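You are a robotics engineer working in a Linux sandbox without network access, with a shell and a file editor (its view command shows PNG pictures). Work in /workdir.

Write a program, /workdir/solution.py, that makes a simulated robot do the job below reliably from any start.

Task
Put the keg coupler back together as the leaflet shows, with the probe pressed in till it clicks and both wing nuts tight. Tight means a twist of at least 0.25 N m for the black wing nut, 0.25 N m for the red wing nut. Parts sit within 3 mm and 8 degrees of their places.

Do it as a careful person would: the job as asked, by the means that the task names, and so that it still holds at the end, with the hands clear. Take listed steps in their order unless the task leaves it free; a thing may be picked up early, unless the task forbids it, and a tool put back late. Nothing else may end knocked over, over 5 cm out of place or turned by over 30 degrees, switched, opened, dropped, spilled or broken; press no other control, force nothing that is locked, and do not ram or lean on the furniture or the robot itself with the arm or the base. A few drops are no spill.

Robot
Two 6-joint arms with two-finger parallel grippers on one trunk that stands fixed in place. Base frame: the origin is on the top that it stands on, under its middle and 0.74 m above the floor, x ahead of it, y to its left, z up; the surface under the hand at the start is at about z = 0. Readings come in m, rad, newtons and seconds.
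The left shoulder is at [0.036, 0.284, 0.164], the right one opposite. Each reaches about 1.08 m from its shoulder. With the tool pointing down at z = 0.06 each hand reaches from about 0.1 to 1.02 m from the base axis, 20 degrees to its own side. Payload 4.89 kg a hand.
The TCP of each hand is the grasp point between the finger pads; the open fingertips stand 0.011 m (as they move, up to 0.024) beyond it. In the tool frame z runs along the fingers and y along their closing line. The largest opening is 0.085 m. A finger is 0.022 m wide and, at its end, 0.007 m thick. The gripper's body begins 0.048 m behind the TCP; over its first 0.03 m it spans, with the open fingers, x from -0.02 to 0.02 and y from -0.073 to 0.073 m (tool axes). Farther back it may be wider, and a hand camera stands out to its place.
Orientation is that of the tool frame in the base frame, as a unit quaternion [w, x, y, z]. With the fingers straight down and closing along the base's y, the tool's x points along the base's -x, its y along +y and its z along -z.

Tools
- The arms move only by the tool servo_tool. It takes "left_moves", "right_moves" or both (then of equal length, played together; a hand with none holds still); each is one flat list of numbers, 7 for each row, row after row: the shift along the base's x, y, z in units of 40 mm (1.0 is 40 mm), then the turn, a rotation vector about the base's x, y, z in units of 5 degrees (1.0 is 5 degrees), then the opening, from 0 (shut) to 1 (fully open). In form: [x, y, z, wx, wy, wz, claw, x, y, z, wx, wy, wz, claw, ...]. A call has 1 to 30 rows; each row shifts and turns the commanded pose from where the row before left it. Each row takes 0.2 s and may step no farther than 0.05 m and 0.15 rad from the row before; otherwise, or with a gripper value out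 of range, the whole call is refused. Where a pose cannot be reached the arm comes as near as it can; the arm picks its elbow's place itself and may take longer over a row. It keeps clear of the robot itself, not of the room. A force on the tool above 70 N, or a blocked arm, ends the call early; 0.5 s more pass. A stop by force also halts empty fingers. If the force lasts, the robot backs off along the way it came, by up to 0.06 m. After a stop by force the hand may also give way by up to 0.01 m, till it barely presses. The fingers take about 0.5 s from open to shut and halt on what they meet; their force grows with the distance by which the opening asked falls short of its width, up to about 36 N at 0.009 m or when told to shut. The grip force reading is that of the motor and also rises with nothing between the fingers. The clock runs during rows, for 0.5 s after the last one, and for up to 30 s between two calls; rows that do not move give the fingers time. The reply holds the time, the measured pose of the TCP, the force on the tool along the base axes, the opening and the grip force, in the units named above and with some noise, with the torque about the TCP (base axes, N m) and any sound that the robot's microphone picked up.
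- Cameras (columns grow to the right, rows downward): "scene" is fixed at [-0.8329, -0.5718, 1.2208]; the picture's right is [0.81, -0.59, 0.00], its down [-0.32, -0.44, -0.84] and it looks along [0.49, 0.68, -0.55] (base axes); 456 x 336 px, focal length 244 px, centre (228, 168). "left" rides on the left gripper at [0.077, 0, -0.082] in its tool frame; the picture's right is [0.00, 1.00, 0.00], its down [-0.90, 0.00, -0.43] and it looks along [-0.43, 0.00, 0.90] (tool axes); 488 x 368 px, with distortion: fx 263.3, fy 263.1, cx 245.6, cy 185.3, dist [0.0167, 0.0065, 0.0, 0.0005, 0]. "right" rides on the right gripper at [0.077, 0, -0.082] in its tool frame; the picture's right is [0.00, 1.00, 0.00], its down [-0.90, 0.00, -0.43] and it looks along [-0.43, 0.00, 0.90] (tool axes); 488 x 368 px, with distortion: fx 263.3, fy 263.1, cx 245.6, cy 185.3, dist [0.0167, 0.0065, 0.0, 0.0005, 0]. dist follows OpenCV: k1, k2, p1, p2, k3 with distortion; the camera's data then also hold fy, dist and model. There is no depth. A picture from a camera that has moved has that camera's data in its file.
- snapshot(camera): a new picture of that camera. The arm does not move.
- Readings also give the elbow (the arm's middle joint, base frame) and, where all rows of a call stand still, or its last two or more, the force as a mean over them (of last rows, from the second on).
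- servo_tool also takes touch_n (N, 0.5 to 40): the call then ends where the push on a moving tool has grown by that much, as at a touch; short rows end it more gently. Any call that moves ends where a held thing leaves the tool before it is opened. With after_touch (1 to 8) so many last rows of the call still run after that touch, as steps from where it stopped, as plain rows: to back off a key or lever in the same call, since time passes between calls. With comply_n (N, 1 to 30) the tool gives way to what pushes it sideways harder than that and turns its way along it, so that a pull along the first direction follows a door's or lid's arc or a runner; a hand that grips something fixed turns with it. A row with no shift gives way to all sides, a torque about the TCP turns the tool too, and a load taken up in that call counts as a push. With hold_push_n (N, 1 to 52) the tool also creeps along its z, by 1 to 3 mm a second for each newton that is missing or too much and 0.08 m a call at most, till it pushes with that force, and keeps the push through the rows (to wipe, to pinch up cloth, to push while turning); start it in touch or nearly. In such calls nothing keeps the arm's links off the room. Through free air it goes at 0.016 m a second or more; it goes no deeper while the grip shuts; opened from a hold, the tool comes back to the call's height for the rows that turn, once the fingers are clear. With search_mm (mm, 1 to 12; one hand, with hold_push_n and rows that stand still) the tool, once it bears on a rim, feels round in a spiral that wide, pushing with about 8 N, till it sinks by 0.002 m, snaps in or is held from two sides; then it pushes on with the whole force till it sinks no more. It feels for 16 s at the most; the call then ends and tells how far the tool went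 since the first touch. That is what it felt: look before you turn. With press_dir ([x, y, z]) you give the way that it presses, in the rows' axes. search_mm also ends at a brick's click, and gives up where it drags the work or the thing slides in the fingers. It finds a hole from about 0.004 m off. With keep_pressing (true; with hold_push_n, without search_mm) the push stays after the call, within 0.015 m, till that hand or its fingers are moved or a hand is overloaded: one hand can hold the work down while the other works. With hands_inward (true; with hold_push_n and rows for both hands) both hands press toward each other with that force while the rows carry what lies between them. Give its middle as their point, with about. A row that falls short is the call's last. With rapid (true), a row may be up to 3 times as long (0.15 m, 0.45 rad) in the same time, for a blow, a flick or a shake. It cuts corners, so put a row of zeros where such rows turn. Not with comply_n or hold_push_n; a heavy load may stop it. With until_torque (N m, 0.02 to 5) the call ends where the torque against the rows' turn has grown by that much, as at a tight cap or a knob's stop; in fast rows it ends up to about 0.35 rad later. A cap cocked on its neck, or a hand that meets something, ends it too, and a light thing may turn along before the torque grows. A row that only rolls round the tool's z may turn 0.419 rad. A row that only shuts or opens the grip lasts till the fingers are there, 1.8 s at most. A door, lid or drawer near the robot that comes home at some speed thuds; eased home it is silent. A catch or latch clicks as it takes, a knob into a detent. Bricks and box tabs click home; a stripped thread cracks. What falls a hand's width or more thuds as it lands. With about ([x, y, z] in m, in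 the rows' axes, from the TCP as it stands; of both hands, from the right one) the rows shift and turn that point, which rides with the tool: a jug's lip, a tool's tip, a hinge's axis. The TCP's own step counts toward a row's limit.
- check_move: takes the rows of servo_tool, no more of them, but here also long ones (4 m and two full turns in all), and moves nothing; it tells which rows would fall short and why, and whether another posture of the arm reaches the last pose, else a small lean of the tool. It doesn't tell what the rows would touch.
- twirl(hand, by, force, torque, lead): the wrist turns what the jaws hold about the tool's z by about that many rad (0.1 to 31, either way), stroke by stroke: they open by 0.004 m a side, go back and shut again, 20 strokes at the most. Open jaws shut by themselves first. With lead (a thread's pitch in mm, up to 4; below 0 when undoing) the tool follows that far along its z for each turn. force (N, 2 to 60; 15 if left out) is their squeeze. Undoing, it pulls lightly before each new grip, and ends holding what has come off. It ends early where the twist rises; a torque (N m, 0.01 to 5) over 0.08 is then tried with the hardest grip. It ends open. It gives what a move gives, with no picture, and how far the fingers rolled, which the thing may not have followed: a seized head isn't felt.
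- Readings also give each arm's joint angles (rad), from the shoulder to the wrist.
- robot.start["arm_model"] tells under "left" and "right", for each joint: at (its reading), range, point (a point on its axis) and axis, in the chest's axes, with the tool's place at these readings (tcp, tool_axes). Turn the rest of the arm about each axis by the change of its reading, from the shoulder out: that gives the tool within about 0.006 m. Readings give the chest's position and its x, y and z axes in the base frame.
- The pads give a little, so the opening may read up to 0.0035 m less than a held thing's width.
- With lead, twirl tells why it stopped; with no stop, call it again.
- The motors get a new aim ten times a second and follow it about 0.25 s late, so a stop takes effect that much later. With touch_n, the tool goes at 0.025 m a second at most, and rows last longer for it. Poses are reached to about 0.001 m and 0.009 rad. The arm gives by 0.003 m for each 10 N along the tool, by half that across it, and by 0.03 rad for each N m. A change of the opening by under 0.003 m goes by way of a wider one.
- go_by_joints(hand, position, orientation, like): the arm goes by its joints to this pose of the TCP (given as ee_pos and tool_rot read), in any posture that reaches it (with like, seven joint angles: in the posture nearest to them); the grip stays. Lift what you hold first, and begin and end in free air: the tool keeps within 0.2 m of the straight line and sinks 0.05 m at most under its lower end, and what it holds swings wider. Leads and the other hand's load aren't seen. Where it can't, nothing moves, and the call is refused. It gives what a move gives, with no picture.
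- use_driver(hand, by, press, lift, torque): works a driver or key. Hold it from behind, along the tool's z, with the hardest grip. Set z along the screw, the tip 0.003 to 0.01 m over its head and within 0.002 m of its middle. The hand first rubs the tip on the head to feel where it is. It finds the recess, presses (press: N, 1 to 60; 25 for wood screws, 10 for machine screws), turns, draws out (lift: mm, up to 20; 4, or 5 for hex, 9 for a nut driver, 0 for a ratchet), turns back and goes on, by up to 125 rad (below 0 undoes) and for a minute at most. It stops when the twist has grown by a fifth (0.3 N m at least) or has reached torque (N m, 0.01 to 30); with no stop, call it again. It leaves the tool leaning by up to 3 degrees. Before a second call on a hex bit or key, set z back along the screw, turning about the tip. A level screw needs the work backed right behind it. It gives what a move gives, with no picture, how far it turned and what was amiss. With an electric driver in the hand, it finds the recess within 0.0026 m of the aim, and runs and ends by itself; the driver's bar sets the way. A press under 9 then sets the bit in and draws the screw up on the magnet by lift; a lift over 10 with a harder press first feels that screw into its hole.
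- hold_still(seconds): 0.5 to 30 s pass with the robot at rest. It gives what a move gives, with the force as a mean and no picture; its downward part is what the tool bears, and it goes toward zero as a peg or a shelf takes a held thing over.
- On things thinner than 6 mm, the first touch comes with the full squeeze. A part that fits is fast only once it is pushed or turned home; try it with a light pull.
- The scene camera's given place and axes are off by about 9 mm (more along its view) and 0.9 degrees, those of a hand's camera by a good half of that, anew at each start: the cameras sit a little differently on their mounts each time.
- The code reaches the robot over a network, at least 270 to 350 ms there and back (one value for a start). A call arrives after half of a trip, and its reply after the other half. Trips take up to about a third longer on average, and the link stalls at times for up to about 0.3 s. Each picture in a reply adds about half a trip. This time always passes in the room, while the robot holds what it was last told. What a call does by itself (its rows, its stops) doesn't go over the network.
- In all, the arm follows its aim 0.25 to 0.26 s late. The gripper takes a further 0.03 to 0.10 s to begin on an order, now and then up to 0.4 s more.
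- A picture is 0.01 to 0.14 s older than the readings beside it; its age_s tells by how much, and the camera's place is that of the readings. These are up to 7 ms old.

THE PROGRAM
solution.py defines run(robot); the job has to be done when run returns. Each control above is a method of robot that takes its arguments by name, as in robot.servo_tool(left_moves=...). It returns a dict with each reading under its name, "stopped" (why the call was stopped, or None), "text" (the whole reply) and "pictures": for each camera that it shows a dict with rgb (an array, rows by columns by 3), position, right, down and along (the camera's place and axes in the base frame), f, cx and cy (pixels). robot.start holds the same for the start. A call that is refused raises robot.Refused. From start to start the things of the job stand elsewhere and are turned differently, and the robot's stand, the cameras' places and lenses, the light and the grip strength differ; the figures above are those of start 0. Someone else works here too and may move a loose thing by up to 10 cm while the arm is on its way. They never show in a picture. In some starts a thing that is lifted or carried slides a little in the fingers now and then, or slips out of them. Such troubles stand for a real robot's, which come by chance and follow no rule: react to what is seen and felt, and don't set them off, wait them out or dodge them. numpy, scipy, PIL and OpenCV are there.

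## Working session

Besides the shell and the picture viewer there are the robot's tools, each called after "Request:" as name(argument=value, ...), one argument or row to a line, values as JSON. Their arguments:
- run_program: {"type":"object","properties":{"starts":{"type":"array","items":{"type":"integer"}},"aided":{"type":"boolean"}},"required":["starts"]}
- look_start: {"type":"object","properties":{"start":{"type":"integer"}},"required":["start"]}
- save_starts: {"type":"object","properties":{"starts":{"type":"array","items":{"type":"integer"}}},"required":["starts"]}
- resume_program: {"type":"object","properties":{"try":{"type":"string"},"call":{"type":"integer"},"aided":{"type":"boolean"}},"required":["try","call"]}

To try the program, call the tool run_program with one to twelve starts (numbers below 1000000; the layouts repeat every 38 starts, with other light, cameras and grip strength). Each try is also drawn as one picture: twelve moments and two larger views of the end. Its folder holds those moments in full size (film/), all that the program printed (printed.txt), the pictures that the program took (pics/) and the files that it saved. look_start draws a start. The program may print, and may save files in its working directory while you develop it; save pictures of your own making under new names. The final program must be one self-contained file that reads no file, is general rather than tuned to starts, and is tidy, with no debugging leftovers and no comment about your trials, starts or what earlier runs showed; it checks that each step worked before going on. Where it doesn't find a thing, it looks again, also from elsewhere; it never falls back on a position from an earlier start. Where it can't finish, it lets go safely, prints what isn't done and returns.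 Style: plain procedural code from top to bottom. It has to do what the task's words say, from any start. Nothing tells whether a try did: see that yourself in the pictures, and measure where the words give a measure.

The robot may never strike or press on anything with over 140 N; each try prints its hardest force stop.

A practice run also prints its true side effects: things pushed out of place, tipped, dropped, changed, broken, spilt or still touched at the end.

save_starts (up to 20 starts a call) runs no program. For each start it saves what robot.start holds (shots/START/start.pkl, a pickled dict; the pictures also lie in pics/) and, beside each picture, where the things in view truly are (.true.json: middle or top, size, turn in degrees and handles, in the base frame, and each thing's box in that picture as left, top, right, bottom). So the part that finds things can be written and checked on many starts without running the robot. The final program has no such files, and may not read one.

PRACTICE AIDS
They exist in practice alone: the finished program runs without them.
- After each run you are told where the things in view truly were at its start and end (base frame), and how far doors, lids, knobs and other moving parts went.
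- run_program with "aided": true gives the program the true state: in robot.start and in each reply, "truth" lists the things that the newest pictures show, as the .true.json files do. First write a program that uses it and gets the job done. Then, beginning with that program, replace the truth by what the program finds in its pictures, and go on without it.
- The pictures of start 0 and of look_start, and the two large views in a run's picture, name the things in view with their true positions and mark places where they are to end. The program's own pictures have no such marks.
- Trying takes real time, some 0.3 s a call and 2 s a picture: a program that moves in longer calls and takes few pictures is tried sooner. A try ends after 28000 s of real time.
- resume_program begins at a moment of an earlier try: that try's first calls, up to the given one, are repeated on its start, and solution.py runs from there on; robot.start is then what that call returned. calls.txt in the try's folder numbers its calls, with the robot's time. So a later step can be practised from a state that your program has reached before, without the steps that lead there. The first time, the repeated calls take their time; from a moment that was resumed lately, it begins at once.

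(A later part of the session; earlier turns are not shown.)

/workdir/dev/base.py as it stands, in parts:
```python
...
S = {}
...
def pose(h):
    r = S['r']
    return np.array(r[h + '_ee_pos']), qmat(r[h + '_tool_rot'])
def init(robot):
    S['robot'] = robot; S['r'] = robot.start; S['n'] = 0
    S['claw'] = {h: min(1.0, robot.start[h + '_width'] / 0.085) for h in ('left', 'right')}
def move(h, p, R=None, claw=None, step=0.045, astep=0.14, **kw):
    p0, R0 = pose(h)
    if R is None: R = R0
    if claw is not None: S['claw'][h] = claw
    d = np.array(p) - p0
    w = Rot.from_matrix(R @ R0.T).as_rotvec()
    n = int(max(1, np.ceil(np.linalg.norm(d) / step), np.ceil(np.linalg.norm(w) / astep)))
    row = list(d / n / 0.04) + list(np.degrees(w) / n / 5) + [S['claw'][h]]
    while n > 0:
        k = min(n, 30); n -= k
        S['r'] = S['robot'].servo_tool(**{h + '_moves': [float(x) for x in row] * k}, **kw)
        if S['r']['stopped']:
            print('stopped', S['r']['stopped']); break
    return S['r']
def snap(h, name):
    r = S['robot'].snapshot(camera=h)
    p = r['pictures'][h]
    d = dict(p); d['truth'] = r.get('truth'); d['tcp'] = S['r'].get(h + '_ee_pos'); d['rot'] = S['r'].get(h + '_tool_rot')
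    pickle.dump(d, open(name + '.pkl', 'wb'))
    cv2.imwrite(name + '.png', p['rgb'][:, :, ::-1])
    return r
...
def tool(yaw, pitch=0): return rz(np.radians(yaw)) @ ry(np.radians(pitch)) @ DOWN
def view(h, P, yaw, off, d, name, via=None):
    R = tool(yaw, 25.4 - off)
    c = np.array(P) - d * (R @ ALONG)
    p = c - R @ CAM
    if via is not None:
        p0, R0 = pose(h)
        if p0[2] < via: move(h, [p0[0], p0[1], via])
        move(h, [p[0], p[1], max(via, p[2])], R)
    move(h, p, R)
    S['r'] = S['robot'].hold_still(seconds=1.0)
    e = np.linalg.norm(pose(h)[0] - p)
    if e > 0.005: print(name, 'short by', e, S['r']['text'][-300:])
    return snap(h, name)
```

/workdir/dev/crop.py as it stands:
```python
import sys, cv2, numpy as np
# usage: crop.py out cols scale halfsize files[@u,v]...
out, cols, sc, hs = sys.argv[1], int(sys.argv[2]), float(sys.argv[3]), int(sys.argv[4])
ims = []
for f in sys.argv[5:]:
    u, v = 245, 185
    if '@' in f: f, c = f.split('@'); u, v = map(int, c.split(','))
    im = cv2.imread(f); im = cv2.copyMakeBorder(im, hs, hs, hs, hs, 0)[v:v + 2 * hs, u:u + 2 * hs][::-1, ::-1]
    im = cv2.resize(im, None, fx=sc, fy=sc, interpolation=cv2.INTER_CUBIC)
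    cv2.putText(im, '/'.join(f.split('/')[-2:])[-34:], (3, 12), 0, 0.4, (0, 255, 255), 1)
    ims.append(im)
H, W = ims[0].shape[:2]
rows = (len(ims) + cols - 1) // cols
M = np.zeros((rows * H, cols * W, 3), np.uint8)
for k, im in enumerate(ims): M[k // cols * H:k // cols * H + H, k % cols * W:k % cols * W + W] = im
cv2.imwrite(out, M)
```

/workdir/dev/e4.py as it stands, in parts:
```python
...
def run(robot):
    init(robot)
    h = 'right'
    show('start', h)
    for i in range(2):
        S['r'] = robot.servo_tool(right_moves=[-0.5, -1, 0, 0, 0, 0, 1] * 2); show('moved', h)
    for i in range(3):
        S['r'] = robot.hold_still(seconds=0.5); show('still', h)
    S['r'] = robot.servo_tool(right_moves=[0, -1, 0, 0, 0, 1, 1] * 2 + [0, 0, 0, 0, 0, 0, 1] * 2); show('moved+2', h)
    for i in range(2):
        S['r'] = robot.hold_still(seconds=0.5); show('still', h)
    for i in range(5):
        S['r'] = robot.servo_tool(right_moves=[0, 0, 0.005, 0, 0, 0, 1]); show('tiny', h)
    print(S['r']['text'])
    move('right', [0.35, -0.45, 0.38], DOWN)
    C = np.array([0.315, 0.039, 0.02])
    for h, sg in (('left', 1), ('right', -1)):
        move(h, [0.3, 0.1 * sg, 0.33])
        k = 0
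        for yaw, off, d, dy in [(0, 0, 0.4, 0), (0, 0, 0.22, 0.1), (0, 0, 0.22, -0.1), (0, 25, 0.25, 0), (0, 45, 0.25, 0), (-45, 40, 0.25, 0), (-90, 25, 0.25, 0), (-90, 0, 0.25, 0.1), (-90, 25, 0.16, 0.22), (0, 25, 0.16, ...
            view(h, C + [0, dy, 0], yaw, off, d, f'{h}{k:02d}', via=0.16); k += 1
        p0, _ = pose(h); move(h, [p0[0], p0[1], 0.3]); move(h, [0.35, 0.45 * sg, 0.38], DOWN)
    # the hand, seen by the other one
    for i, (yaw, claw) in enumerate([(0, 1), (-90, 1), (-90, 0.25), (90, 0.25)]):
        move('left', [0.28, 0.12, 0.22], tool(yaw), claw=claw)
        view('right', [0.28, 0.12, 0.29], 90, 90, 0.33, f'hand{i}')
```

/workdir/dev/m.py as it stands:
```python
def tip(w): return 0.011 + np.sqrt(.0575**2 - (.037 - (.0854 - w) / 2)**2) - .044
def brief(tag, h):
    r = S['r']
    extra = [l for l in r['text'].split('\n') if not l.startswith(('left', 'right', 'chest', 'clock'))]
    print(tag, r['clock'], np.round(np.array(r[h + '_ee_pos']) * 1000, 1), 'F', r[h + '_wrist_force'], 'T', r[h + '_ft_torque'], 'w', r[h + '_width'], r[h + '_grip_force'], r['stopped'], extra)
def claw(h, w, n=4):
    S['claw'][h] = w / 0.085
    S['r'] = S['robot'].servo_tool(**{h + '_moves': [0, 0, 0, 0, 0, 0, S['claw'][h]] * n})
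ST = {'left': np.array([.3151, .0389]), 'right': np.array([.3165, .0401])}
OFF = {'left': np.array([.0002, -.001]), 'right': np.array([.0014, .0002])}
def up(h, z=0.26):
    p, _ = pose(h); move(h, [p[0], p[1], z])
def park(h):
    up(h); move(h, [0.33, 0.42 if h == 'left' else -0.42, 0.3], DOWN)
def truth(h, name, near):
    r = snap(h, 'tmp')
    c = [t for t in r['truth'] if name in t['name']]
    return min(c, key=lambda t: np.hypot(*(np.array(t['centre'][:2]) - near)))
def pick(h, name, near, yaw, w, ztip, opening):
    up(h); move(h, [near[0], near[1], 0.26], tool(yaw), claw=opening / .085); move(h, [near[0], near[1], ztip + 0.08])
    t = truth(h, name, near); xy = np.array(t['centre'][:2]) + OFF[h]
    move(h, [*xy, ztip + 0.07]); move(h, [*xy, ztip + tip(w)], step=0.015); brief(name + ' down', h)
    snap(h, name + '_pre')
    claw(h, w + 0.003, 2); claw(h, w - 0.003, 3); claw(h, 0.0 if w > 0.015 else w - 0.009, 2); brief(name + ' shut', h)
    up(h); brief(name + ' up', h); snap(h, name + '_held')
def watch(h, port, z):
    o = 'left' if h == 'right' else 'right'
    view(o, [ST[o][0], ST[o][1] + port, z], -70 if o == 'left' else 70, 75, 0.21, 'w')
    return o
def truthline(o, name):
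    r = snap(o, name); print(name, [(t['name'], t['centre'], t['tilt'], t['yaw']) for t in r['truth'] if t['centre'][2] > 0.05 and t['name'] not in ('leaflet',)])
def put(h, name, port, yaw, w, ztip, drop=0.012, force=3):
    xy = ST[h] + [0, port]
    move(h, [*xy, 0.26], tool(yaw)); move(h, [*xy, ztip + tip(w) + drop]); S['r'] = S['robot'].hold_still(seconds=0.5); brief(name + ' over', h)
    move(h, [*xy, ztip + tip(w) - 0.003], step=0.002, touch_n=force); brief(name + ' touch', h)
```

View /workdir/v/a.png

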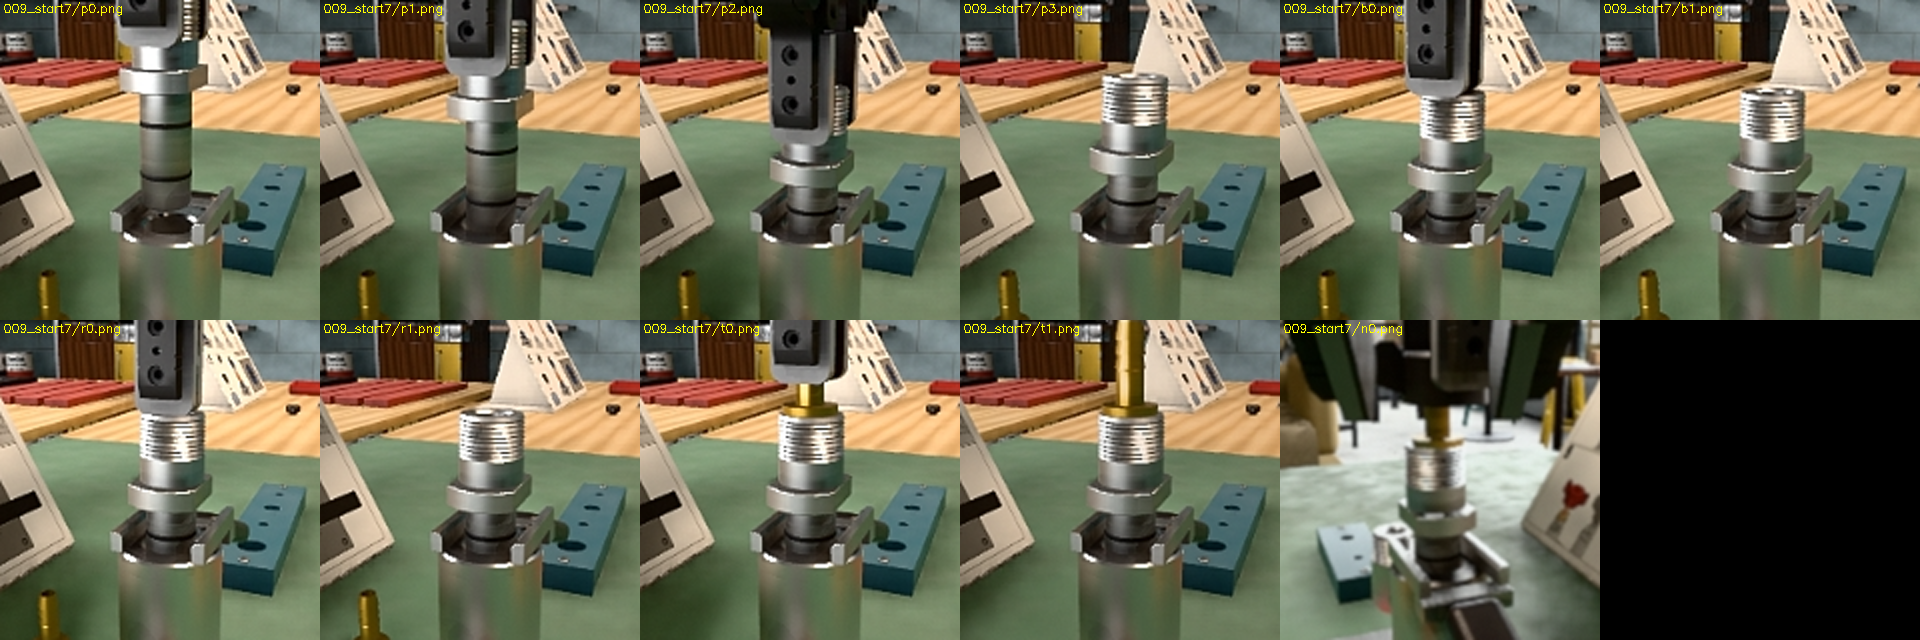

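```bash
cd /workdir; python3 - <<'EOF'
s=open('dev/base.py').read()
a=s.index("def move("); b=s.index("def snap(")
s=s[:a]+'''def resync(h): S['aim'][h] = pose(h)
def move(h, p, R=None, claw=None, step=0.045, astep=0.14, **kw):
    p0, R0 = S['aim'][h]
    if R is None: R = R0
    if claw is not None: S['claw'][h] = claw
    d = np.array(p) - p0
    w = Rot.from_matrix(R @ R0.T).as_rotvec()
    n = int(max(1, np.ceil(np.linalg.norm(d) / step), np.ceil(np.linalg.norm(w) / astep)))
    row = list(d / n / 0.04) + list(np.degrees(w) / n / 5) + [S['claw'][h]]
    rows = [row] * n + [[0] * 6 + [S['claw'][h]]]
    for k in range(0, len(rows), 30):
        S['r'] = S['robot'].servo_tool(**{h + '_moves': [float(x) for r in rows[k:k + 30] for x in r]}, **kw)
        if S['r']['stopped']: break
    q, Q = pose(h)
    if S['r']['stopped'] and kw.get('touch_n'):
        u = d / np.linalg.norm(d); S['aim'][h] = (p0 + u * (u @ (q - p0)), R)
    elif S['r']['stopped'] or np.linalg.norm(q - p) > 0.004 or 'hold_push_n' in kw:
        resync(h)
    elif np.linalg.norm(S['r'][h + '_wrist_force']) < 2.5:
        S['aim'][h] = (p + 0.25 * (q - p), R)
    else:
        S['aim'][h] = (np.array(p), R)
    return S['r']
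'''+s[b:]
s=s.replace("S['n'] = 0","S['n'] = 0; S['aim'] = {h: pose(h) for h in ('left', 'right')}")
s=s.replace("    S['r'] = S['robot'].hold_still(seconds=1.0)\n","")
open('dev/base.py','w').write(s)
s=open('dev/m.py').read()
s=s.replace("extra = [l for l in r['text'].split('\\n') if not l.startswith(('left', 'right', 'chest', 'clock'))]","extra = [l.replace('the force on the tool changed by as much as was asked; the commanded pose now lies on the row\\'s line, as far along as the tool got', 'touch') for l in r['text'].split('\\n') if not l.startswith(('left', 'right', 'chest', 'clock', 'stops so'))]").replace("r['stopped'], extra","extra")
open('dev/m.py','w').write(s)
EOF
cat > dev/e6.py <<'EOF'
def run(robot):
    init(robot)
    park('left'); park('right'); h = 'right'
    pick(h, 'probe', [.356, -.286], 58, .0244, .060, .05)
    o = watch(h, 0, 0.12)
    xy = ST[h]
    move(h, [*xy, 0.26], tool(0)); move(h, [*xy, .0905 + .06 + tip(.0244) + .012])
    move(h, [*xy, .0905 + .04 + tip(.0244)], step=0.003, touch_n=8); brief('probe touch', h); truthline(o, 'p1')
    for i in range(20):
        S['r'] = robot.servo_tool(right_moves=[0, 0, -0.03, 0, 0, 0, 0] * 2 + [0, 0, 0, 0, 0, 0, 0] * 2); brief('press', h)
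        if abs(S['r']['right_wrist_force'][2]) > 42: break
    print(S['r'].keys())
    truthline(o, 'p2')
    S['r'] = robot.servo_tool(right_moves=[0, 0, 0.05, 0, 0, 0, 0] * 7); brief('back', h); resync(h)
    claw(h, 0.05); up(h); truthline(o, 'p3')
    pick(h, 'ball', [.231, -.201], 0, .012, .002, .035)
    put(h, 'ball', 0, 0, .012, .1255 + .004); truthline(o, 'b0')
    claw(h, 0.02); brief('ball released', h); up(h); truthline(o, 'b1')
    pick(h, 'retainer', [.357, -.068], 0, .021, .008, .035)
    put(h, 'retainer', 0, 0, .021, .1255, drop=0.018); truthline(o, 'r0')
    claw(h, 0.035); brief('released', h); up(h); truthline(o, 'r1')
    pick(h, 'tailpiece', [.398, .004], 0, .0104, .016, .035)
    put(h, 'tail', 0, 0, .0104, .1295 + .0125); truthline(o, 't0')
    claw(h, 0.03); brief('released', h); up(h); truthline(o, 't1')
    park('right'); park('left'); h = 'left'
    pick(h, 'black', [.402, .129], 20, .034, .005, .055)
    o = watch(h, 0, 0.13)
    put(h, 'black', 0, 0, .034, .117 + .005, drop=0.05); truthline(o, 'n0')
EOF
cat dev/base.py dev/m.py dev/e6.py > solution.py
```

```text
(no output)
```

Request:
run_program(
  starts=[7],
  aided=true,
)

```text
start 7: the program ran to its end; ended at 204 s after 130 calls; force stops 0; side effects: cp nut beer is still touched; picture: runs/010_start7/film.png
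truly, at the start (base frame, m): brass tailpiece middle [0.398, 0.004, 0.018], turned -20.0 degrees; black wing nut middle [0.402, 0.129, 0.012], turned -160.0 degrees; leaflet middle [0.572, 0.07, 0.133], turned -94.0 degrees
truly, at the end (base frame, m): ball retainer middle [0.315, 0.04, 0.123], turned 160.0 degrees; brass tailpiece middle [0.386, -0.077, 0.008], turned -5.0 degrees; gas check valve middle [0.141, 0.046, 0.011], turned 99.0 degrees; brass tailpiece middle [0.386, 0.231, 0.018], turned 92.0 degrees; coupler probe middle [0.315, 0.04, 0.086], turned 90.0 degrees; black wing nut middle [0.315, 0.04, 0.134], turned -179.0 degrees; leaflet middle [0.572, 0.07, 0.133], turned -94.0 degrees
-0.03, 0.05] w 0.0206 0.0 []
b1 [('check ball', [0.314, 0.041, 0.106], 141, 53.0), ('coupler probe', [0.315, 0.04, 0.086], 0, 90.0)]
retainer down 115.2 [357.  -68.4  31.2] F [-0.3, -1.2, 0.0] T [0.03, 0.0, 0.02] w 0.0351 0.0 []
retainer shut 120.3 [357.  -68.5  31.3] F [-0.4, 0.2, -0.2] T [0.01, 0.02, 0.01] w 0.0201 35.1 []
retainer up 122.5 [355.8 -66.1 259.2] F [0.5, -0.3, 0.4] T [0.03, 0.03, -0.02] w 0.0201 34.4 []
retainer over 127.7 [319.4  38.4 169.6] F [0.2, -0.2, -0.4] T [0.01, 0.01, 0.0] w 0.0196 34.9 []
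retainer touch 130.2 [316.   39.3 155.6] F [-0.7, -0.1, -0.4] T [0.01, 0.03, -0.02] w 0.0196 34.7 ['stopped in row 8 (right hand): touch']
r0 [('check ball', [0.315, 0.04, 0.106], 144, 54.0), ('ball retainer', [0.316, 0.039, 0.132], 0, 154.0), ('coupler probe', [0.315, 0.04, 0.086], 0, 90.0)]
released 132.6 [316.   39.3 155.6] F [-0.6, 0.7, -0.2] T [0.01, -0.03, 0.01] w 0.0355 0.3 []
r1 [('check ball', [0.315, 0.04, 0.106], 145, 54.0), ('ball retainer', [0.315, 0.04, 0.123], 0, 160.0), ('coupler probe', [0.315, 0.04, 0.086], 0, 90.0)]
tailpiece down 143.3 [388.1 -84.9  43.6] F [-0.1, 0.3, 0.2] T [0.0, 0.01, 0.02] w 0.0355 0.1 []
tailpiece shut 148.2 [388.5 -84.7  43.8] F [0.2, -0.6, 1.9] T [-0.04, 0.03, 0.0] w 0.0 26.7 []
tailpiece up 150.2 [385.3 -83.7 262.3] F [-0.8, 0.0, -0.4] T [0.0, -0.02, 0.02] w 0.0 27.1 []
tail over 155.5 [320.3  41.  174.7] F [-0.3, -0.4, 0.0] T [0.04, -0.01, 0.0] w 0.0 26.7 []
tail touch 157.7 [316.1  38.5 166.4] F [0.4, 0.3, -0.2] T [0.01, 0.01, -0.02] w 0.0 26.6 []
t0 [('ball retainer', [0.315, 0.04, 0.123], 0, 160.0), ('coupler probe', [0.315, 0.04, 0.086], 0, 90.0)]
released 160.3 [316.2  38.5 166.4] F [0.0, 0.1, 0.5] T [-0.01, 0.03, 0.01] w 0.0298 0.1 []
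t1 [('ball retainer', [0.315, 0.04, 0.123], 0, 160.0), ('coupler probe', [0.315, 0.04, 0.086], 0, 90.0)]
black down 181.0 [402.2 128.8  28.1] F [0.6, -0.4, -0.4] T [0.02, 0.01, 0.02] w 0.0551 0.1 []
black shut 186.5 [402.2 128.8  28.1] F [0.4, -0.3, -0.6] T [0.0, -0.01, -0.01] w 0.0339 33.4 []
black up 188.7 [400.8 129.1 260.7] F [-0.1, -0.6, -0.2] T [-0.01, -0.01, 0.03] w 0.0339 33.5 []
black over 197.5 [316.4  40.5 198.5] F [0.3, 0.8, -0.4] T [0.03, 0.01, -0.01] w 0.0339 33.4 []
black touch 203.2 [315.   39.9 150.5] F [0.1, 0.3, 0.0] T [0.0, -0.02, 0.0] w 0.0339 33.5 ['stopped in row 24 (left hand): touch']
n0 [('ball retainer', [0.315, 0.04, 0.123], 0, 160.0), ('coupler probe', [0.315, 0.04, 0.086], 0, 90.0), ('black wing nut', [0.315, 0.04, 0.134], 0, -179.0)]
```

```bash
cd /workdir; R=$(ls -d runs/*_start7 | tail -1); head -c 5200 $R/printed.txt; echo; tail -1 $R/calls.txt; python3 dev/crop.py v/a.png 5 2 80 $R/{p1,p2,p3,b0,b1,r0,r1,t0,t1,n0}.png
```

```text
probe down 17.1 [ 358.3 -285.6   83.7] F [0.1, 1.1, -0.9] T [-0.01, 0.0, -0.04] w 0.05 0.1 []
probe shut 22.0 [ 358.  -285.5   83.9] F [-1.0, 0.6, 0.0] T [0.01, 0.02, 0.03] w 0.0244 33.5 []
probe up 23.9 [ 357.7 -283.5  260. ] F [0.4, 0.6, -1.7] T [0.01, 0.03, -0.01] w 0.0244 33.5 []
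w short by 0.005058383301939657 244
right_grip_force: 33.4
right_joint angles: [0.01, -0.464, 0.0, 2.142, 1.676, 1.574, -1.0]
right_elbow: [-0.1314, -0.4146, 0.5457]
left joints allow a turn about the tool's z of: [1.745, -4.189]
chest position: [-0.0002, 0.0, 0.1641]
chest axes: [[1.0, 0.0, 0.0], [0.0, 1.0, 0.0], [0.0, 0.0, 1.0]]
probe touch 35.6 [312.8  39.3 158.7] F [2.8, 2.2, 1.4] T [0.14, -0.04, 0.02] w 0.0244 33.5 []
p1 [('coupler probe', [0.313, 0.04, 0.115], 4, 91.0)]
press 37.8 [312.9  39.4 158.3] F [1.2, 1.0, 9.0] T [0.03, 0.05, 0.02] w 0.0244 33.1 []
press 39.5 [313.4  39.3 157.2] F [-0.1, 1.5, 8.6] T [0.13, 0.07, -0.01] w 0.0244 33.3 []
press 41.1 [313.5  39.6 155. ] F [3.9, 2.3, 11.2] T [0.09, -0.02, -0.01] w 0.0244 33.1 []
press 42.8 [314.3  39.9 150.8] F [3.2, 0.8, 9.2] T [0.07, 0.02, 0.0] w 0.0244 33.5 []
press 44.5 [314.6  39.6 149.8] F [3.3, 0.0, 13.0] T [0.02, -0.01, 0.02] w 0.0244 32.9 []
press 46.1 [314.9  39.6 147. ] F [4.7, 2.9, 12.7] T [0.05, -0.04, -0.02] w 0.0244 33.3 []
press 47.8 [315.   39.7 144.6] F [3.9, 3.3, 11.1] T [0.06, -0.1, 0.0] w 0.0244 33.4 []
press 49.5 [314.7  39.7 143. ] F [4.7, 3.0, 12.5] T [0.06, -0.1, -0.02] w 0.0244 33.2 []
press 51.1 [314.8  39.5 140.7] F [4.4, 3.6, 12.1] T [0.09, -0.08, 0.02] w 0.0244 33.7 []
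press 52.8 [314.8  39.6 138.3] F [5.3, 3.3, 12.8] T [0.06, -0.03, 0.02] w 0.0244 33.1 []
press 54.4 [315.1  39.6 134.7] F [2.9, 1.9, 9.6] T [0.07, -0.08, -0.06] w 0.0244 33.6 []
press 56.1 [315.4  39.6 134.1] F [5.1, 4.4, 11.0] T [0.14, -0.04, -0.05] w 0.0244 33.5 []
press 57.7 [315.1  39.3 132. ] F [6.4, 5.5, 11.5] T [0.15, -0.14, -0.08] w 0.0244 33.2 []
press 59.4 [315.   39.5 130.4] F [8.8, 3.4, 12.4] T [0.09, -0.16, -0.1] w 0.0244 33.4 ['heard: snap']
press 61.0 [315.3  39.5 129.5] F [4.3, 2.4, 17.7] T [0.04, -0.03, -0.02] w 0.0244 33.0 []
press 62.7 [315.3  39.7 126.8] F [1.3, -0.1, 17.6] T [-0.02, -0.01, 0.04] w 0.0244 33.7 []
press 64.3 [315.6  39.8 124.2] F [0.6, -0.8, 18.4] T [-0.04, 0.01, 0.02] w 0.0244 33.4 []
press 66.0 [315.6  39.8 124.1] F [0.5, -0.6, 21.5] T [-0.08, 0.04, 0.01] w 0.0244 33.6 []
press 67.7 [315.6  39.8 124. ] F [1.9, -4.8, 29.6] T [-0.18, 0.1, 0.0] w 0.0244 33.5 []
press 69.3 [315.6  39.8 124. ] F [2.0, -0.7, 33.3] T [-0.14, 0.06, -0.02] w 0.0244 33.0 []
dict_keys(['stopped', 'text', 'clock', 'left_ee_pos', 'left_tool_rot', 'left_wrist_force', 'left_mean force', 'left_ft_torque', 'left_width', 'left_grip_force', 'left_joint angles', 'left_elbow', 'right_ee_pos', 'right_tool_rot', 'right_wrist_force', 'right_mean force', 'right_ft_torque', 'right_width', 'right_grip_force', 'right_joint angles', 'right_elbow', "right joints allow a turn about the tool's z of", 'chest position', 'chest axes', 'truth', 'pictures'])
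p2 [('coupler probe', [0.315, 0.04, 0.086], 0, 90.0)]
back 72.1 [315.2  39.6 124.1] F [7.5, 4.3, 1.6] T [0.15, -0.27, -0.04] w 0.0244 33.4 []
p3 [('coupler probe', [0.315, 0.04, 0.086], 0, 90.0)]
ball down 86.3 [ 235.  -201.1   25.2] F [-0.1, 0.4, -0.6] T [0.0, 0.03, -0.03] w 0.0347 0.0 []
ball shut 91.6 [ 234.9 -201.1   25.3] F [0.1, -0.1, 0.1] T [0.0, -0.02, 0.03] w 0.0118 25.0 []
ball up 93.8 [ 236.3 -197.1  258. ] F [0.6, -0.3, -0.2] T [0.0, -0.03, 0.03] w 0.0118 24.9 []
ball over 99.6 [319.7  39.4 163.4] F [-0.1, 0.0, 1.3] T [-0.02, -0.01, 0.01] w 0.0118 24.5 []
ball touch 102.1 [315.4  41.9 152.6] F [-0.5, 0.4, 0.0] T [0.0, 0.0, 0.02] w 0.0118 24.5 []
b0 [('check ball', [0.312, 0.042, 0.133], 0, 47.0), ('coupler probe', [0.315, 0.04, 0.086], 0, 90.0)]
ball released 104.5 [315.4  41.9 152.6] F [-0.6, 0.1, 0.9] T [0.05, -0.03, 0.05] w 0.0206 0.0 []
b1 [('check ball', [0.314, 0.041, 0.106], 141, 53.0), ('coupler probe', [0.315, 0.04, 0.086], 0, 90.0)]
retainer down 115.2 [357.  -68.4  31.2] F [-0.3, -1.2, 0.0] T [0.03, 0.0, 0.02] w 0.0351 0.0 []
retainer shut 120.3 [357.  -68.5  31.3] F [-0.4, 0.2, -0.2] T [0.01, 0.02, 0.01] w 0.0201 35.1 []
retainer up 122.5 [355.8 -66.1 259.2] F [0.5, -0.3, 0.4] T [0.03, 0.03, -0.02] w 0.0201 34.4 []
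retainer over 127.7 [319.4  38.4 169.6] F [0.2, -0.2, -0.4] T [0.01, 0.01, 0.0] w 0.0196 34.9 []
retainer touch 130.2 [316.   39.3 155.6] F [-0.7, -0.1, -0.4] T [0.01, 0.03, -0.02] w 0.0196 34.7 ['stopped in row 8 (right hand): touch']
r0 [('check ball', [0.315, 0.04, 0.106], 144, 54.0), ('ball retainer', [0.316, 0.039, 0.132], 0, 154.0), ('coupler probe', [0.315, 0.04, 0.086], 0, 90.0)]
released 132.6 [316.   39.3 155.6] F [-0.6, 0.7, -0.2] T [0.01, -0.03, 0.01] w 0.0355 0.3 []
r1 [('check ball', [0.315, 0.04, 0.106], 145, 54.0), ('ball retainer', [0.315, 0.04, 0.123], 0, 160.0), ('coupler probe', [0.315, 0.04, 0.086], 0, 90.0)]
tailpiece down 143.3 [388.1 -84.9  43.6] F [-0.1, 0.3, 0.2] T [0.0, 0.01, 0.02] w 0.0355 0.1 []
tailpiece shut 148.2 [388.5 -84.7  43.8] F [0.2, -0.6, 1.9] T [-0.04, 0.03, 0.0] w 0.0 26.7 []
tailpiece up 150.2 [385.3 -83.7 262.3] F [-0.8, 0.0, -0.4] T [0.0, -0.02, 0.02] w 0
130 203.6 s snapshot
```

View /workdir/v/a.png

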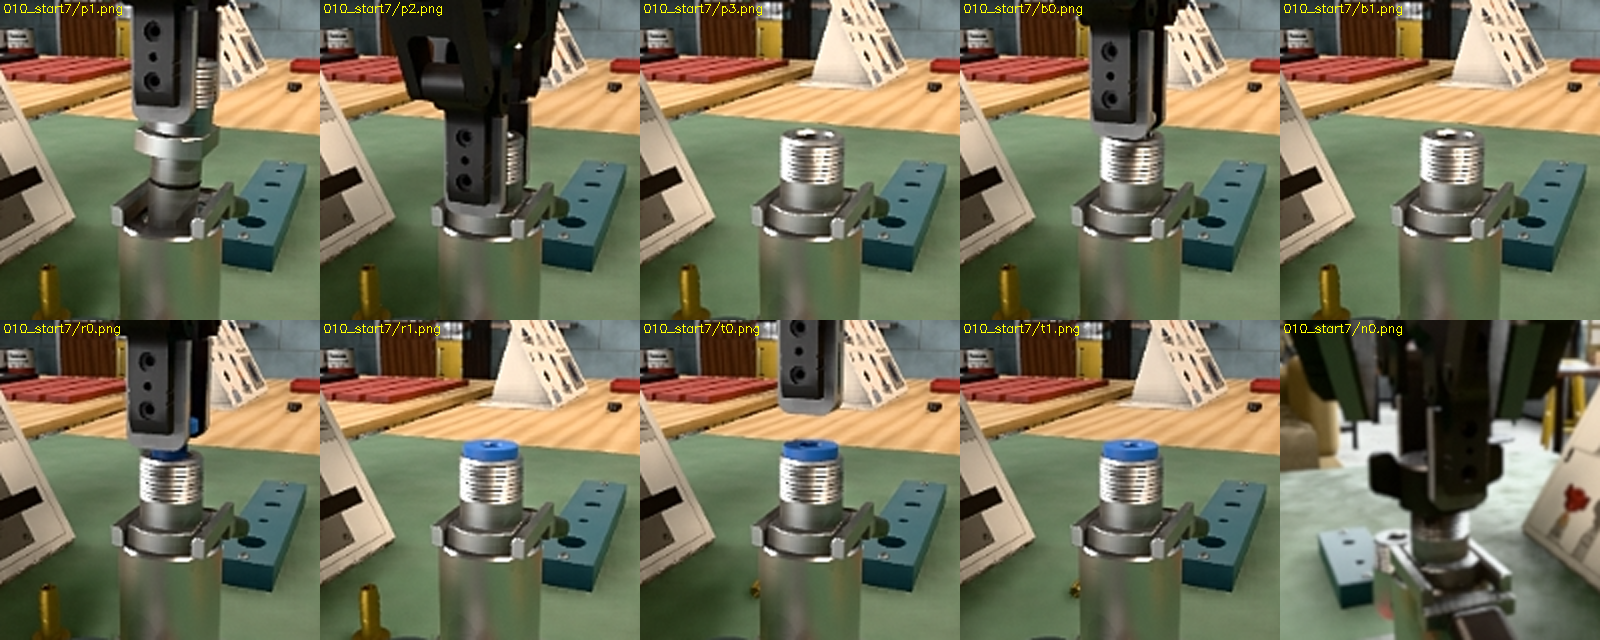

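```bash
cd /workdir
python3 - <<'EOF'
s=open('dev/base.py').read()
s=s.replace("    rows = [row] * n + [[0] * 6 + [S['claw'][h]]]\n","""    sh = [1.0] * n if kw else [0.33, 0.67] + [1.0] * max(0, n - 2) + [0.6, 0.3, 0.1]
    sh = np.array(sh) * n / sum(sh)
    rows = [[x * k for x in row[:6]] + row[6:] for k in sh] + [[0] * 6 + [S['claw'][h]]] * 2
""")
open('dev/base.py','w').write(s)
s=open('dev/m.py').read()
s=s.replace("""    t = truth(h, name, near); xy = np.array(t['centre'][:2]) + OFF[h]
    move(h, [*xy, ztip + 0.07]);""","""    for i in range(3):
        t = truth(h, name, near); moved = np.hypot(*(np.array(t['centre'][:2]) - near)); near = np.array(t['centre'][:2]); xy = near + OFF[h]
        if moved > 0.005: print('moved', t); up(h); move(h, [*xy, 0.26])
        move(h, [*xy, ztip + 0.07])
        if moved < 0.005 and i: break
   """)
open('dev/m.py','w').write(s)
EOF
cat > dev/e6.py <<'EOF'
def run(robot):
    init(robot)
    park('left'); park('right'); h = 'right'
    pick(h, 'probe', [.356, -.286], 58, .0244, .054, .05)
    xy = ST[h]
    move(h, [*xy, 0.26], tool(0)); move(h, [*xy, .0905 + .054 + tip(.0244) + .012]); brief('over', h)
    move(h, [*xy, .0905 + .009 - 0.004 + tip(.0244)], step=0.003, touch_n=22); brief('probe touch', h)
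    claw(h, 0.04); up(h)
    pick(h, 'ball', [.231, -.201], 0, .012, .002, .035)
    put(h, 'ball', 0, 0, .012, .1255 + .004)
    claw(h, 0.02); up(h)
    pick(h, 'retainer', [.357, -.068], 0, .021, .008, .035)
    put(h, 'retainer', 0, 0, .021, .1255, drop=0.018)
    claw(h, 0.035); up(h)
    park('right'); h = 'left'
    pick(h, 'tailpiece', [.386, .231], 0, .0104, .016, .035)
    o = watch(h, 0, 0.13)
    put(h, 'tail', 0, 0, .0104, .1295 + .0125); truthline(o, 't0')
    claw(h, 0.03); brief('released', h); up(h); truthline(o, 't1')
    pick(h, 'black', [.402, .129], 20, .034, .005, .055)
    put(h, 'black', 0, 0, .034, .117 + .005, drop=0.05); truthline(o, 'n0')
EOF
cat dev/base.py dev/m.py dev/e6.py > solution.py
```

```text
(no output)
```

Request:
run_program(
  starts=[7],
  aided=true,
)

```text
start 7: the program ran to its end; ended at 215 s after 108 calls; force stops 0; side effects: cp nut beer is still touched; picture: runs/011_start7/film.png
truly, at the start (base frame, m): brass tailpiece middle [0.398, 0.004, 0.018], turned -20.0 degrees; black wing nut middle [0.402, 0.129, 0.012], turned -160.0 degrees; leaflet middle [0.572, 0.07, 0.133], turned -94.0 degrees
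truly, at the end (base frame, m): ball retainer middle [0.315, 0.039, 0.123], turned 151.0 degrees; brass tailpiece middle [0.398, 0.004, 0.018], turned -20.0 degrees; gas check valve middle [0.141, 0.046, 0.011], turned 99.0 degrees; brass tailpiece middle [0.315, 0.039, 0.145], turned 92.0 degrees; coupler probe middle [0.315, 0.04, 0.086], turned 90.0 degrees; black wing nut middle [0.315, 0.038, 0.137], turned -179.0 degrees; leaflet middle [0.572, 0.07, 0.133], turned -94.0 degrees
] T [-0.01, -0.01, 0.01] w 0.0117 30.7 []
ball up 76.6 [ 230.1 -201.9  258. ] F [-0.5, 0.1, -0.3] T [-0.04, 0.0, 0.01] w 0.0117 30.0 []
ball over 84.0 [316.   41.  166.2] F [0.5, 0.7, 0.4] T [-0.01, 0.0, 0.0] w 0.0117 30.8 []
ball touch 86.9 [317.9  40.3 150.7] F [0.6, -0.5, -0.6] T [0.01, 0.0, 0.02] w 0.0117 30.5 []
retainer down 106.8 [357.8 -67.2  32.2] F [0.2, -0.6, -0.7] T [-0.01, -0.01, 0.0] w 0.0354 0.1 []
retainer shut 112.0 [357.8 -67.2  32.2] F [0.8, -0.2, -1.0] T [-0.01, 0.0, 0.0] w 0.0195 33.8 []
retainer up 115.0 [357.3 -67.4 259.6] F [-0.3, 0.7, -0.3] T [0.03, 0.0, -0.01] w 0.0195 34.2 []
retainer over 121.8 [316.6  39.2 168.4] F [-0.5, -0.4, -0.5] T [0.01, -0.01, 0.03] w 0.0195 33.5 []
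retainer touch 124.3 [316.2  40.4 156. ] F [-0.7, -1.2, -0.3] T [-0.01, 0.03, 0.01] w 0.0195 33.9 ['stopped in row 8 (right hand): touch']
tailpiece down 150.9 [386.2 229.8  41.3] F [-0.1, -0.7, 0.4] T [-0.01, -0.03, 0.0] w 0.0344 0.0 []
tailpiece shut 156.0 [386.2 229.8  41.2] F [0.2, 0.0, 0.4] T [0.0, -0.01, 0.0] w 0.0109 34.8 []
tailpiece up 158.9 [387.4 228.9 259.5] F [-0.3, 0.5, -0.1] T [-0.02, -0.03, -0.02] w 0.0109 35.1 []
tail over 170.5 [314.8  37.5 179.4] F [0.0, -0.1, 0.2] T [-0.01, 0.01, -0.02] w 0.0109 35.1 []
tail touch 172.9 [315.2  38.6 167.8] F [0.3, 0.0, 0.7] T [0.02, 0.02, 0.0] w 0.0109 34.6 ['stopped in row 8 (left hand): touch']
t0 [('ball retainer', [0.315, 0.039, 0.123], 1, 151.0), ('brass tailpiece', [0.315, 0.039, 0.145], 1, 92.0), ('coupler probe', [0.315, 0.04, 0.086], 0, 90.0)]
released 175.3 [315.2  38.6 167.8] F [0.4, 0.1, -0.6] T [-0.01, 0.03, 0.04] w 0.0302 0.0 []
t1 [('ball retainer', [0.315, 0.039, 0.123], 0, 151.0), ('brass tailpiece', [0.315, 0.039, 0.145], 0, 92.0), ('coupler probe', [0.315, 0.04, 0.086], 0, 90.0)]
black down 193.9 [401.6 127.9  29. ] F [0.4, -0.5, 0.3] T [-0.03, 0.0, -0.06] w 0.0552 0.0 []
black shut 199.2 [401.6 127.9  29. ] F [0.6, 0.4, 0.3] T [-0.02, 0.0, 0.01] w 0.0341 32.7 []
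black up 202.3 [402.3 129.1 259.5] F [-0.5, 0.0, 0.0] T [0.04, 0.02, 0.03] w 0.0341 32.8 []
black over 208.9 [315.4  38.5 194.4] F [0.0, -0.1, -0.6] T [0.05, 0.02, -0.02] w 0.0341 32.4 []
black touch 214.3 [314.7  38.6 153.9] F [-0.8, 0.4, 0.3] T [0.01, -0.03, 0.01] w 0.0341 32.8 ['stopped in row 23 (left hand): touch']
n0 [('ball retainer', [0.315, 0.039, 0.123], 0, 151.0), ('brass tailpiece', [0.315, 0.039, 0.145], 0, 92.0), ('coupler probe', [0.315, 0.04, 0.086], 0, 90.0), ('black wing nut', [0.315, 0.038, 0.137], 0, -179.0)]
```

```bash
cd /workdir; R=$(ls -d runs/*_start7 | tail -1); echo $R; grep -v -e ' up ' -e ' shut ' $R/printed.txt | cut -c1-260 | head -22; tail -2 $R/calls.txt
```

```text
runs/011_start7
probe down 27.5 [ 356.7 -285.1   78.2] F [-0.2, -0.4, 0.2] T [0.0, 0.0, -0.02] w 0.05 0.1 []
over 41.6 [315.7  39.8 179.6] F [-0.6, -0.2, -0.3] T [0.0, 0.0, 0.01] w 0.0244 32.6 []
probe touch 47.0 [315.9  40.1 124.2] F [-1.2, -3.4, 9.4] T [-0.06, 0.05, 0.02] w 0.0244 33.1 ['heard: snap']
ball down 68.6 [ 230.8 -201.3   26.7] F [-0.3, -0.4, -0.5] T [-0.02, -0.03, -0.02] w 0.0349 0.0 []
ball over 84.0 [316.   41.  166.2] F [0.5, 0.7, 0.4] T [-0.01, 0.0, 0.0] w 0.0117 30.8 []
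ball touch 86.9 [317.9  40.3 150.7] F [0.6, -0.5, -0.6] T [0.01, 0.0, 0.02] w 0.0117 30.5 []
retainer down 106.8 [357.8 -67.2  32.2] F [0.2, -0.6, -0.7] T [-0.01, -0.01, 0.0] w 0.0354 0.1 []
retainer over 121.8 [316.6  39.2 168.4] F [-0.5, -0.4, -0.5] T [0.01, -0.01, 0.03] w 0.0195 33.5 []
retainer touch 124.3 [316.2  40.4 156. ] F [-0.7, -1.2, -0.3] T [-0.01, 0.03, 0.01] w 0.0195 33.9 ['stopped in row 8 (right hand): touch']
tailpiece down 150.9 [386.2 229.8  41.3] F [-0.1, -0.7, 0.4] T [-0.01, -0.03, 0.0] w 0.0344 0.0 []
tail over 170.5 [314.8  37.5 179.4] F [0.0, -0.1, 0.2] T [-0.01, 0.01, -0.02] w 0.0109 35.1 []
tail touch 172.9 [315.2  38.6 167.8] F [0.3, 0.0, 0.7] T [0.02, 0.02, 0.0] w 0.0109 34.6 ['stopped in row 8 (left hand): touch']
t0 [('ball retainer', [0.315, 0.039, 0.123], 1, 151.0), ('brass tailpiece', [0.315, 0.039, 0.145], 1, 92.0), ('coupler probe', [0.315, 0.04, 0.086], 0, 90.0)]
released 175.3 [315.2  38.6 167.8] F [0.4, 0.1, -0.6] T [-0.01, 0.03, 0.04] w 0.0302 0.0 []
t1 [('ball retainer', [0.315, 0.039, 0.123], 0, 151.0), ('brass tailpiece', [0.315, 0.039, 0.145], 0, 92.0), ('coupler probe', [0.315, 0.04, 0.086], 0, 90.0)]
black down 193.9 [401.6 127.9  29. ] F [0.4, -0.5, 0.3] T [-0.03, 0.0, -0.06] w 0.0552 0.0 []
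black over 208.9 [315.4  38.5 194.4] F [0.0, -0.1, -0.6] T [0.05, 0.02, -0.02] w 0.0341 32.4 []
black touch 214.3 [314.7  38.6 153.9] F [-0.8, 0.4, 0.3] T [0.01, -0.03, 0.01] w 0.0341 32.8 ['stopped in row 23 (left hand): touch']
n0 [('ball retainer', [0.315, 0.039, 0.123], 0, 151.0), ('brass tailpiece', [0.315, 0.039, 0.145], 0, 92.0), ('coupler probe', [0.315, 0.04, 0.086], 0, 90.0), ('black wing nut', [0.315, 0.038, 0.137], 0, -179.0)]
107 214.3 s servo_tool
108 214.6 s snapshot
```

```bash
cd /workdir; cat > dev/e7.py <<'EOF'
def yaw(h):
    R = pose(h)[1]; return round(np.degrees(np.arctan2(-R[1, 0], -R[0, 0])), 1)
def run(robot):
    r = robot.hold_still(seconds=0.5); robot.start.update(r)
    init(robot); h = 'left'; S['claw'][h] = 0
    for by in (1.0, 2.0, 6.0, 12.0, 20.0):
        S['r'] = robot.twirl(hand=h, by=by, force=20, torque=0.4, lead=1.8); brief('twirl %s' % by, h); print(yaw(h), S['r']['left_joint angles'][-1]); truthline('right', 'n%d' % by)
EOF
cat dev/base.py dev/m.py dev/e7.py > solution.py
```

```text
(no output)
```

Request:
resume_program(
  try="011_start7",
  call=107,
  aided=true,
)

```text
start 7: the program ran to its end; ended at 371 s after 11 calls; force stops 0; side effects: none; picture: runs/012_start7/film.png
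truly, at the start (base frame, m): brass tailpiece middle [0.398, 0.004, 0.018], turned -20.0 degrees; black wing nut middle [0.402, 0.129, 0.012], turned -160.0 degrees; leaflet middle [0.572, 0.07, 0.133], turned -94.0 degrees
truly, at the end (base frame, m): brass tailpiece middle [0.398, 0.004, 0.018], turned -20.0 degrees; gas check valve middle [0.141, 0.046, 0.011], turned 99.0 degrees; coupler probe middle [0.315, 0.04, 0.086], turned 91.0 degrees; black wing nut middle [0.315, 0.039, 0.134], turned -61.0 degrees; leaflet middle [0.572, 0.07, 0.133], turned -94.0 degrees
twirl 1.0 221.7 [315.3  39.2 154.1] F [-0.7, 0.1, 0.1] T [0.0, -0.03, 0.03] w 0.0511 0.0 ['fingers rolled: 0.995', 'strokes: 1']
-57.5 -0.319
n1 [('brass tailpiece', [0.315, 0.04, 0.145], 0, 92.0), ('coupler probe', [0.315, 0.04, 0.086], 0, 90.0), ('black wing nut', [0.315, 0.04, 0.134], 0, 124.0)]
twirl 2.0 230.3 [314.7  39.9 153.7] F [0.9, -0.2, 0.3] T [0.03, 0.0, 0.01] w 0.0511 0.1 ['fingers rolled: 2.007', 'strokes: 2']
-171.9 -2.316
n2 [('brass tailpiece', [0.315, 0.04, 0.145], 0, 92.0), ('coupler probe', [0.315, 0.04, 0.086], 0, 90.0), ('black wing nut', [0.315, 0.04, 0.134], 0, 9.0)]
twirl 6.0 258.4 [314.8  40.1 153.6] F [0.3, 0.4, 0.7] T [0.01, -0.01, -0.01] w 0.0511 0.0 ['fingers rolled: 6.004', 'strokes: 3']
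-155.5 -2.032
n6 [('brass tailpiece', [0.314, 0.04, 0.145], 0, 93.0), ('coupler probe', [0.315, 0.04, 0.086], 0, 91.0), ('black wing nut', [0.315, 0.04, 0.134], 0, -25.0)]
twirl 12.0 306.9 [315.   39.7 152.6] F [0.2, -0.9, -1.0] T [-0.02, 0.01, -0.02] w 0.0511 0.1 ['fingers rolled: 12.008', 'strokes: 5']
-122.8 -1.454
n12 [('brass tailpiece', [0.315, 0.04, 0.145], 0, 93.0), ('coupler probe', [0.315, 0.04, 0.086], 0, 91.0), ('black wing nut', [0.315, 0.04, 0.134], 0, 9.0)]
twirl 20.0 370.0 [314.8  39.5 150.7] F [0.0, 0.3, 0.8] T [0.0, 0.0, -0.03] w 0.0511 0.2 ['fingers rolled: 16.93', 'strokes: 6']
166.8 -2.688
n20 [('coupler probe', [0.315, 0.04, 0.086], 1, 91.0), ('black wing nut', [0.315, 0.039, 0.134], 1, -61.0)]
```

```bash
cd /workdir; cat > dev/e7.py <<'EOF'
def yaw(h):
    R = pose(h)[1]; return round(np.degrees(np.arctan2(-R[1, 0], -R[0, 0])), 1)
def roll(h, deg, c, dz=0, step=20, **kw):
    n = int(np.ceil(abs(deg) / step))
    S['r'] = S['robot'].servo_tool(**{h + '_moves': [0, 0, dz / n / 40, 0, 0, deg / n / 5, c] * n + [0, 0, 0, 0, 0, 0, c] * 2}, **kw)
def run(robot):
    r = robot.hold_still(seconds=0.5); robot.start.update(r)
    init(robot); h = 'left'; S['claw'][h] = 0
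    S['r'] = robot.servo_tool(left_moves=[0, 0, 0, 0, 0, 0, 0] * 8, hold_push_n=5); brief('push', h); truthline('right', 'n0')
    y0 = yaw(h)
    roll(h, -90, 0, hold_push_n=5, until_torque=0.4); brief('turn', h); print(yaw(h))
    for i in range(10):
        claw(h, 0.07, 3); truthline('right', 'n%d' % (i + 1))
        roll(h, 90 - yaw(h), 0.07 / .085); claw(h, 0, 4); brief('regrip', h)
        roll(h, -180, 0, step=15, hold_push_n=5, until_torque=0.4); brief('turn', h); print(yaw(h))
        if S['r']['stopped']: break
    truthline('right', 'nend')
EOF
cat dev/base.py dev/m.py dev/e7.py > solution.py
```

```text
(no output)
```

Request:
resume_program(
  try="011_start7",
  call=107,
  aided=true,
)

```text
start 7: the program ran to its end; ended at 290 s after 35 calls; force stops 0; side effects: cp nut beer is still touched; picture: runs/013_start7/film.png
truly, at the start (base frame, m): brass tailpiece middle [0.398, 0.004, 0.018], turned -20.0 degrees; black wing nut middle [0.402, 0.129, 0.012], turned -160.0 degrees; leaflet middle [0.572, 0.07, 0.133], turned -94.0 degrees
truly, at the end (base frame, m): ball retainer middle [0.315, 0.04, 0.123], turned 151.0 degrees; brass tailpiece middle [0.398, 0.004, 0.018], turned -20.0 degrees; gas check valve middle [0.141, 0.046, 0.011], turned 99.0 degrees; brass tailpiece middle [0.315, 0.039, 0.145], turned 95.0 degrees; coupler probe middle [0.315, 0.04, 0.086], turned 92.0 degrees; black wing nut middle [0.315, 0.04, 0.129], turned 158.0 degrees; red wing nut middle [0.223, -0.081, 0.012], turned 40.0 degrees; leaflet middle [0.572, 0.07, 0.133], turned -94.0 degrees
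.134], 1, 91.0)]
regrip 228.7 [315.5  39.6 149.8] F [-0.9, -0.2, 0.4] T [0.0, 0.02, 0.0] w 0.0339 34.1 []
turn 232.4 [314.7  39.5 148.6] F [-2.2, 3.0, 3.9] T [0.08, 0.13, -0.02] w 0.0339 34.9 []
-90.3
n2 [('ball retainer', [0.315, 0.04, 0.123], 0, 148.0), ('brass tailpiece', [0.316, 0.04, 0.145], 0, 93.0), ('coupler probe', [0.315, 0.04, 0.086], 0, 89.0), ('black wing nut', [0.315, 0.04, 0.133], 0, -90.0)]
regrip 240.3 [315.7  39.  147.2] F [-0.5, -0.3, -0.1] T [0.03, 0.0, 0.01] w 0.0339 34.0 []
turn 244.0 [315.4  39.8 146.4] F [-4.6, 6.3, 3.8] T [0.08, 0.27, 0.0] w 0.0339 34.8 []
-89.6
n3 [('ball retainer', [0.315, 0.039, 0.123], 1, 149.0), ('brass tailpiece', [0.316, 0.038, 0.145], 1, 93.0), ('coupler probe', [0.315, 0.04, 0.086], 1, 89.0), ('black wing nut', [0.315, 0.039, 0.132], 1, 90.0)]
regrip 251.9 [316.1  39.  144.8] F [-2.1, 2.3, 0.7] T [0.12, 0.1, 0.0] w 0.0338 34.2 []
turn 255.6 [315.6  39.3 143.7] F [-3.7, 1.2, 4.0] T [0.09, 0.31, 0.02] w 0.0338 34.3 []
-89.6
n4 [('ball retainer', [0.315, 0.039, 0.123], 1, 148.0), ('brass tailpiece', [0.316, 0.038, 0.145], 1, 93.0), ('coupler probe', [0.315, 0.04, 0.086], 1, 89.0), ('black wing nut', [0.315, 0.039, 0.131], 1, -88.0)]
regrip 263.4 [315.7  39.2 142.4] F [-3.2, 0.7, 2.3] T [0.02, 0.13, 0.01] w 0.0343 34.9 []
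turn 267.0 [315.5  39.2 141.5] F [-3.2, 2.8, 6.5] T [0.17, 0.22, 0.01] w 0.0343 34.6 []
-90.0
n5 [('ball retainer', [0.315, 0.039, 0.123], 1, 147.0), ('brass tailpiece', [0.316, 0.038, 0.145], 1, 92.0), ('coupler probe', [0.315, 0.04, 0.086], 1, 88.0), ('black wing nut', [0.315, 0.039, 0.13], 1, 93.0)]
regrip 274.8 [315.7  38.5 140.2] F [-0.2, 0.4, 0.2] T [0.0, 0.01, -0.02] w 0.0342 34.0 []
turn 278.4 [315.4  40.1 139.5] F [-2.8, 5.9, 4.6] T [0.21, 0.16, 0.02] w 0.0342 33.9 []
-90.4
n6 [('ball retainer', [0.315, 0.039, 0.123], 1, 148.0), ('brass tailpiece', [0.316, 0.038, 0.145], 1, 93.0), ('coupler probe', [0.315, 0.04, 0.086], 1, 89.0), ('black wing nut', [0.315, 0.039, 0.13], 1, -86.0)]
regrip 286.3 [315.7  38.2 139.2] F [-3.5, -1.5, 3.0] T [-0.12, 0.15, 0.02] w 0.0338 34.6 []
turn 289.2 [316.5  38.5 138.6] F [1.7, -1.2, 0.1] T [0.01, -0.03, -0.03] w 0.0329 32.7 ['stopped in row 10 (left hand): the torque grew by the amount asked; the commanded pose is now the measured one']
-41.1
nend [('ball retainer', [0.315, 0.04, 0.123], 0, 151.0), ('brass tailpiece', [0.315, 0.039, 0.145], 0, 95.0), ('coupler probe', [0.315, 0.04, 0.086], 0, 92.0), ('black wing nut', [0.315, 0.04, 0.129], 0, 158.0)]
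```

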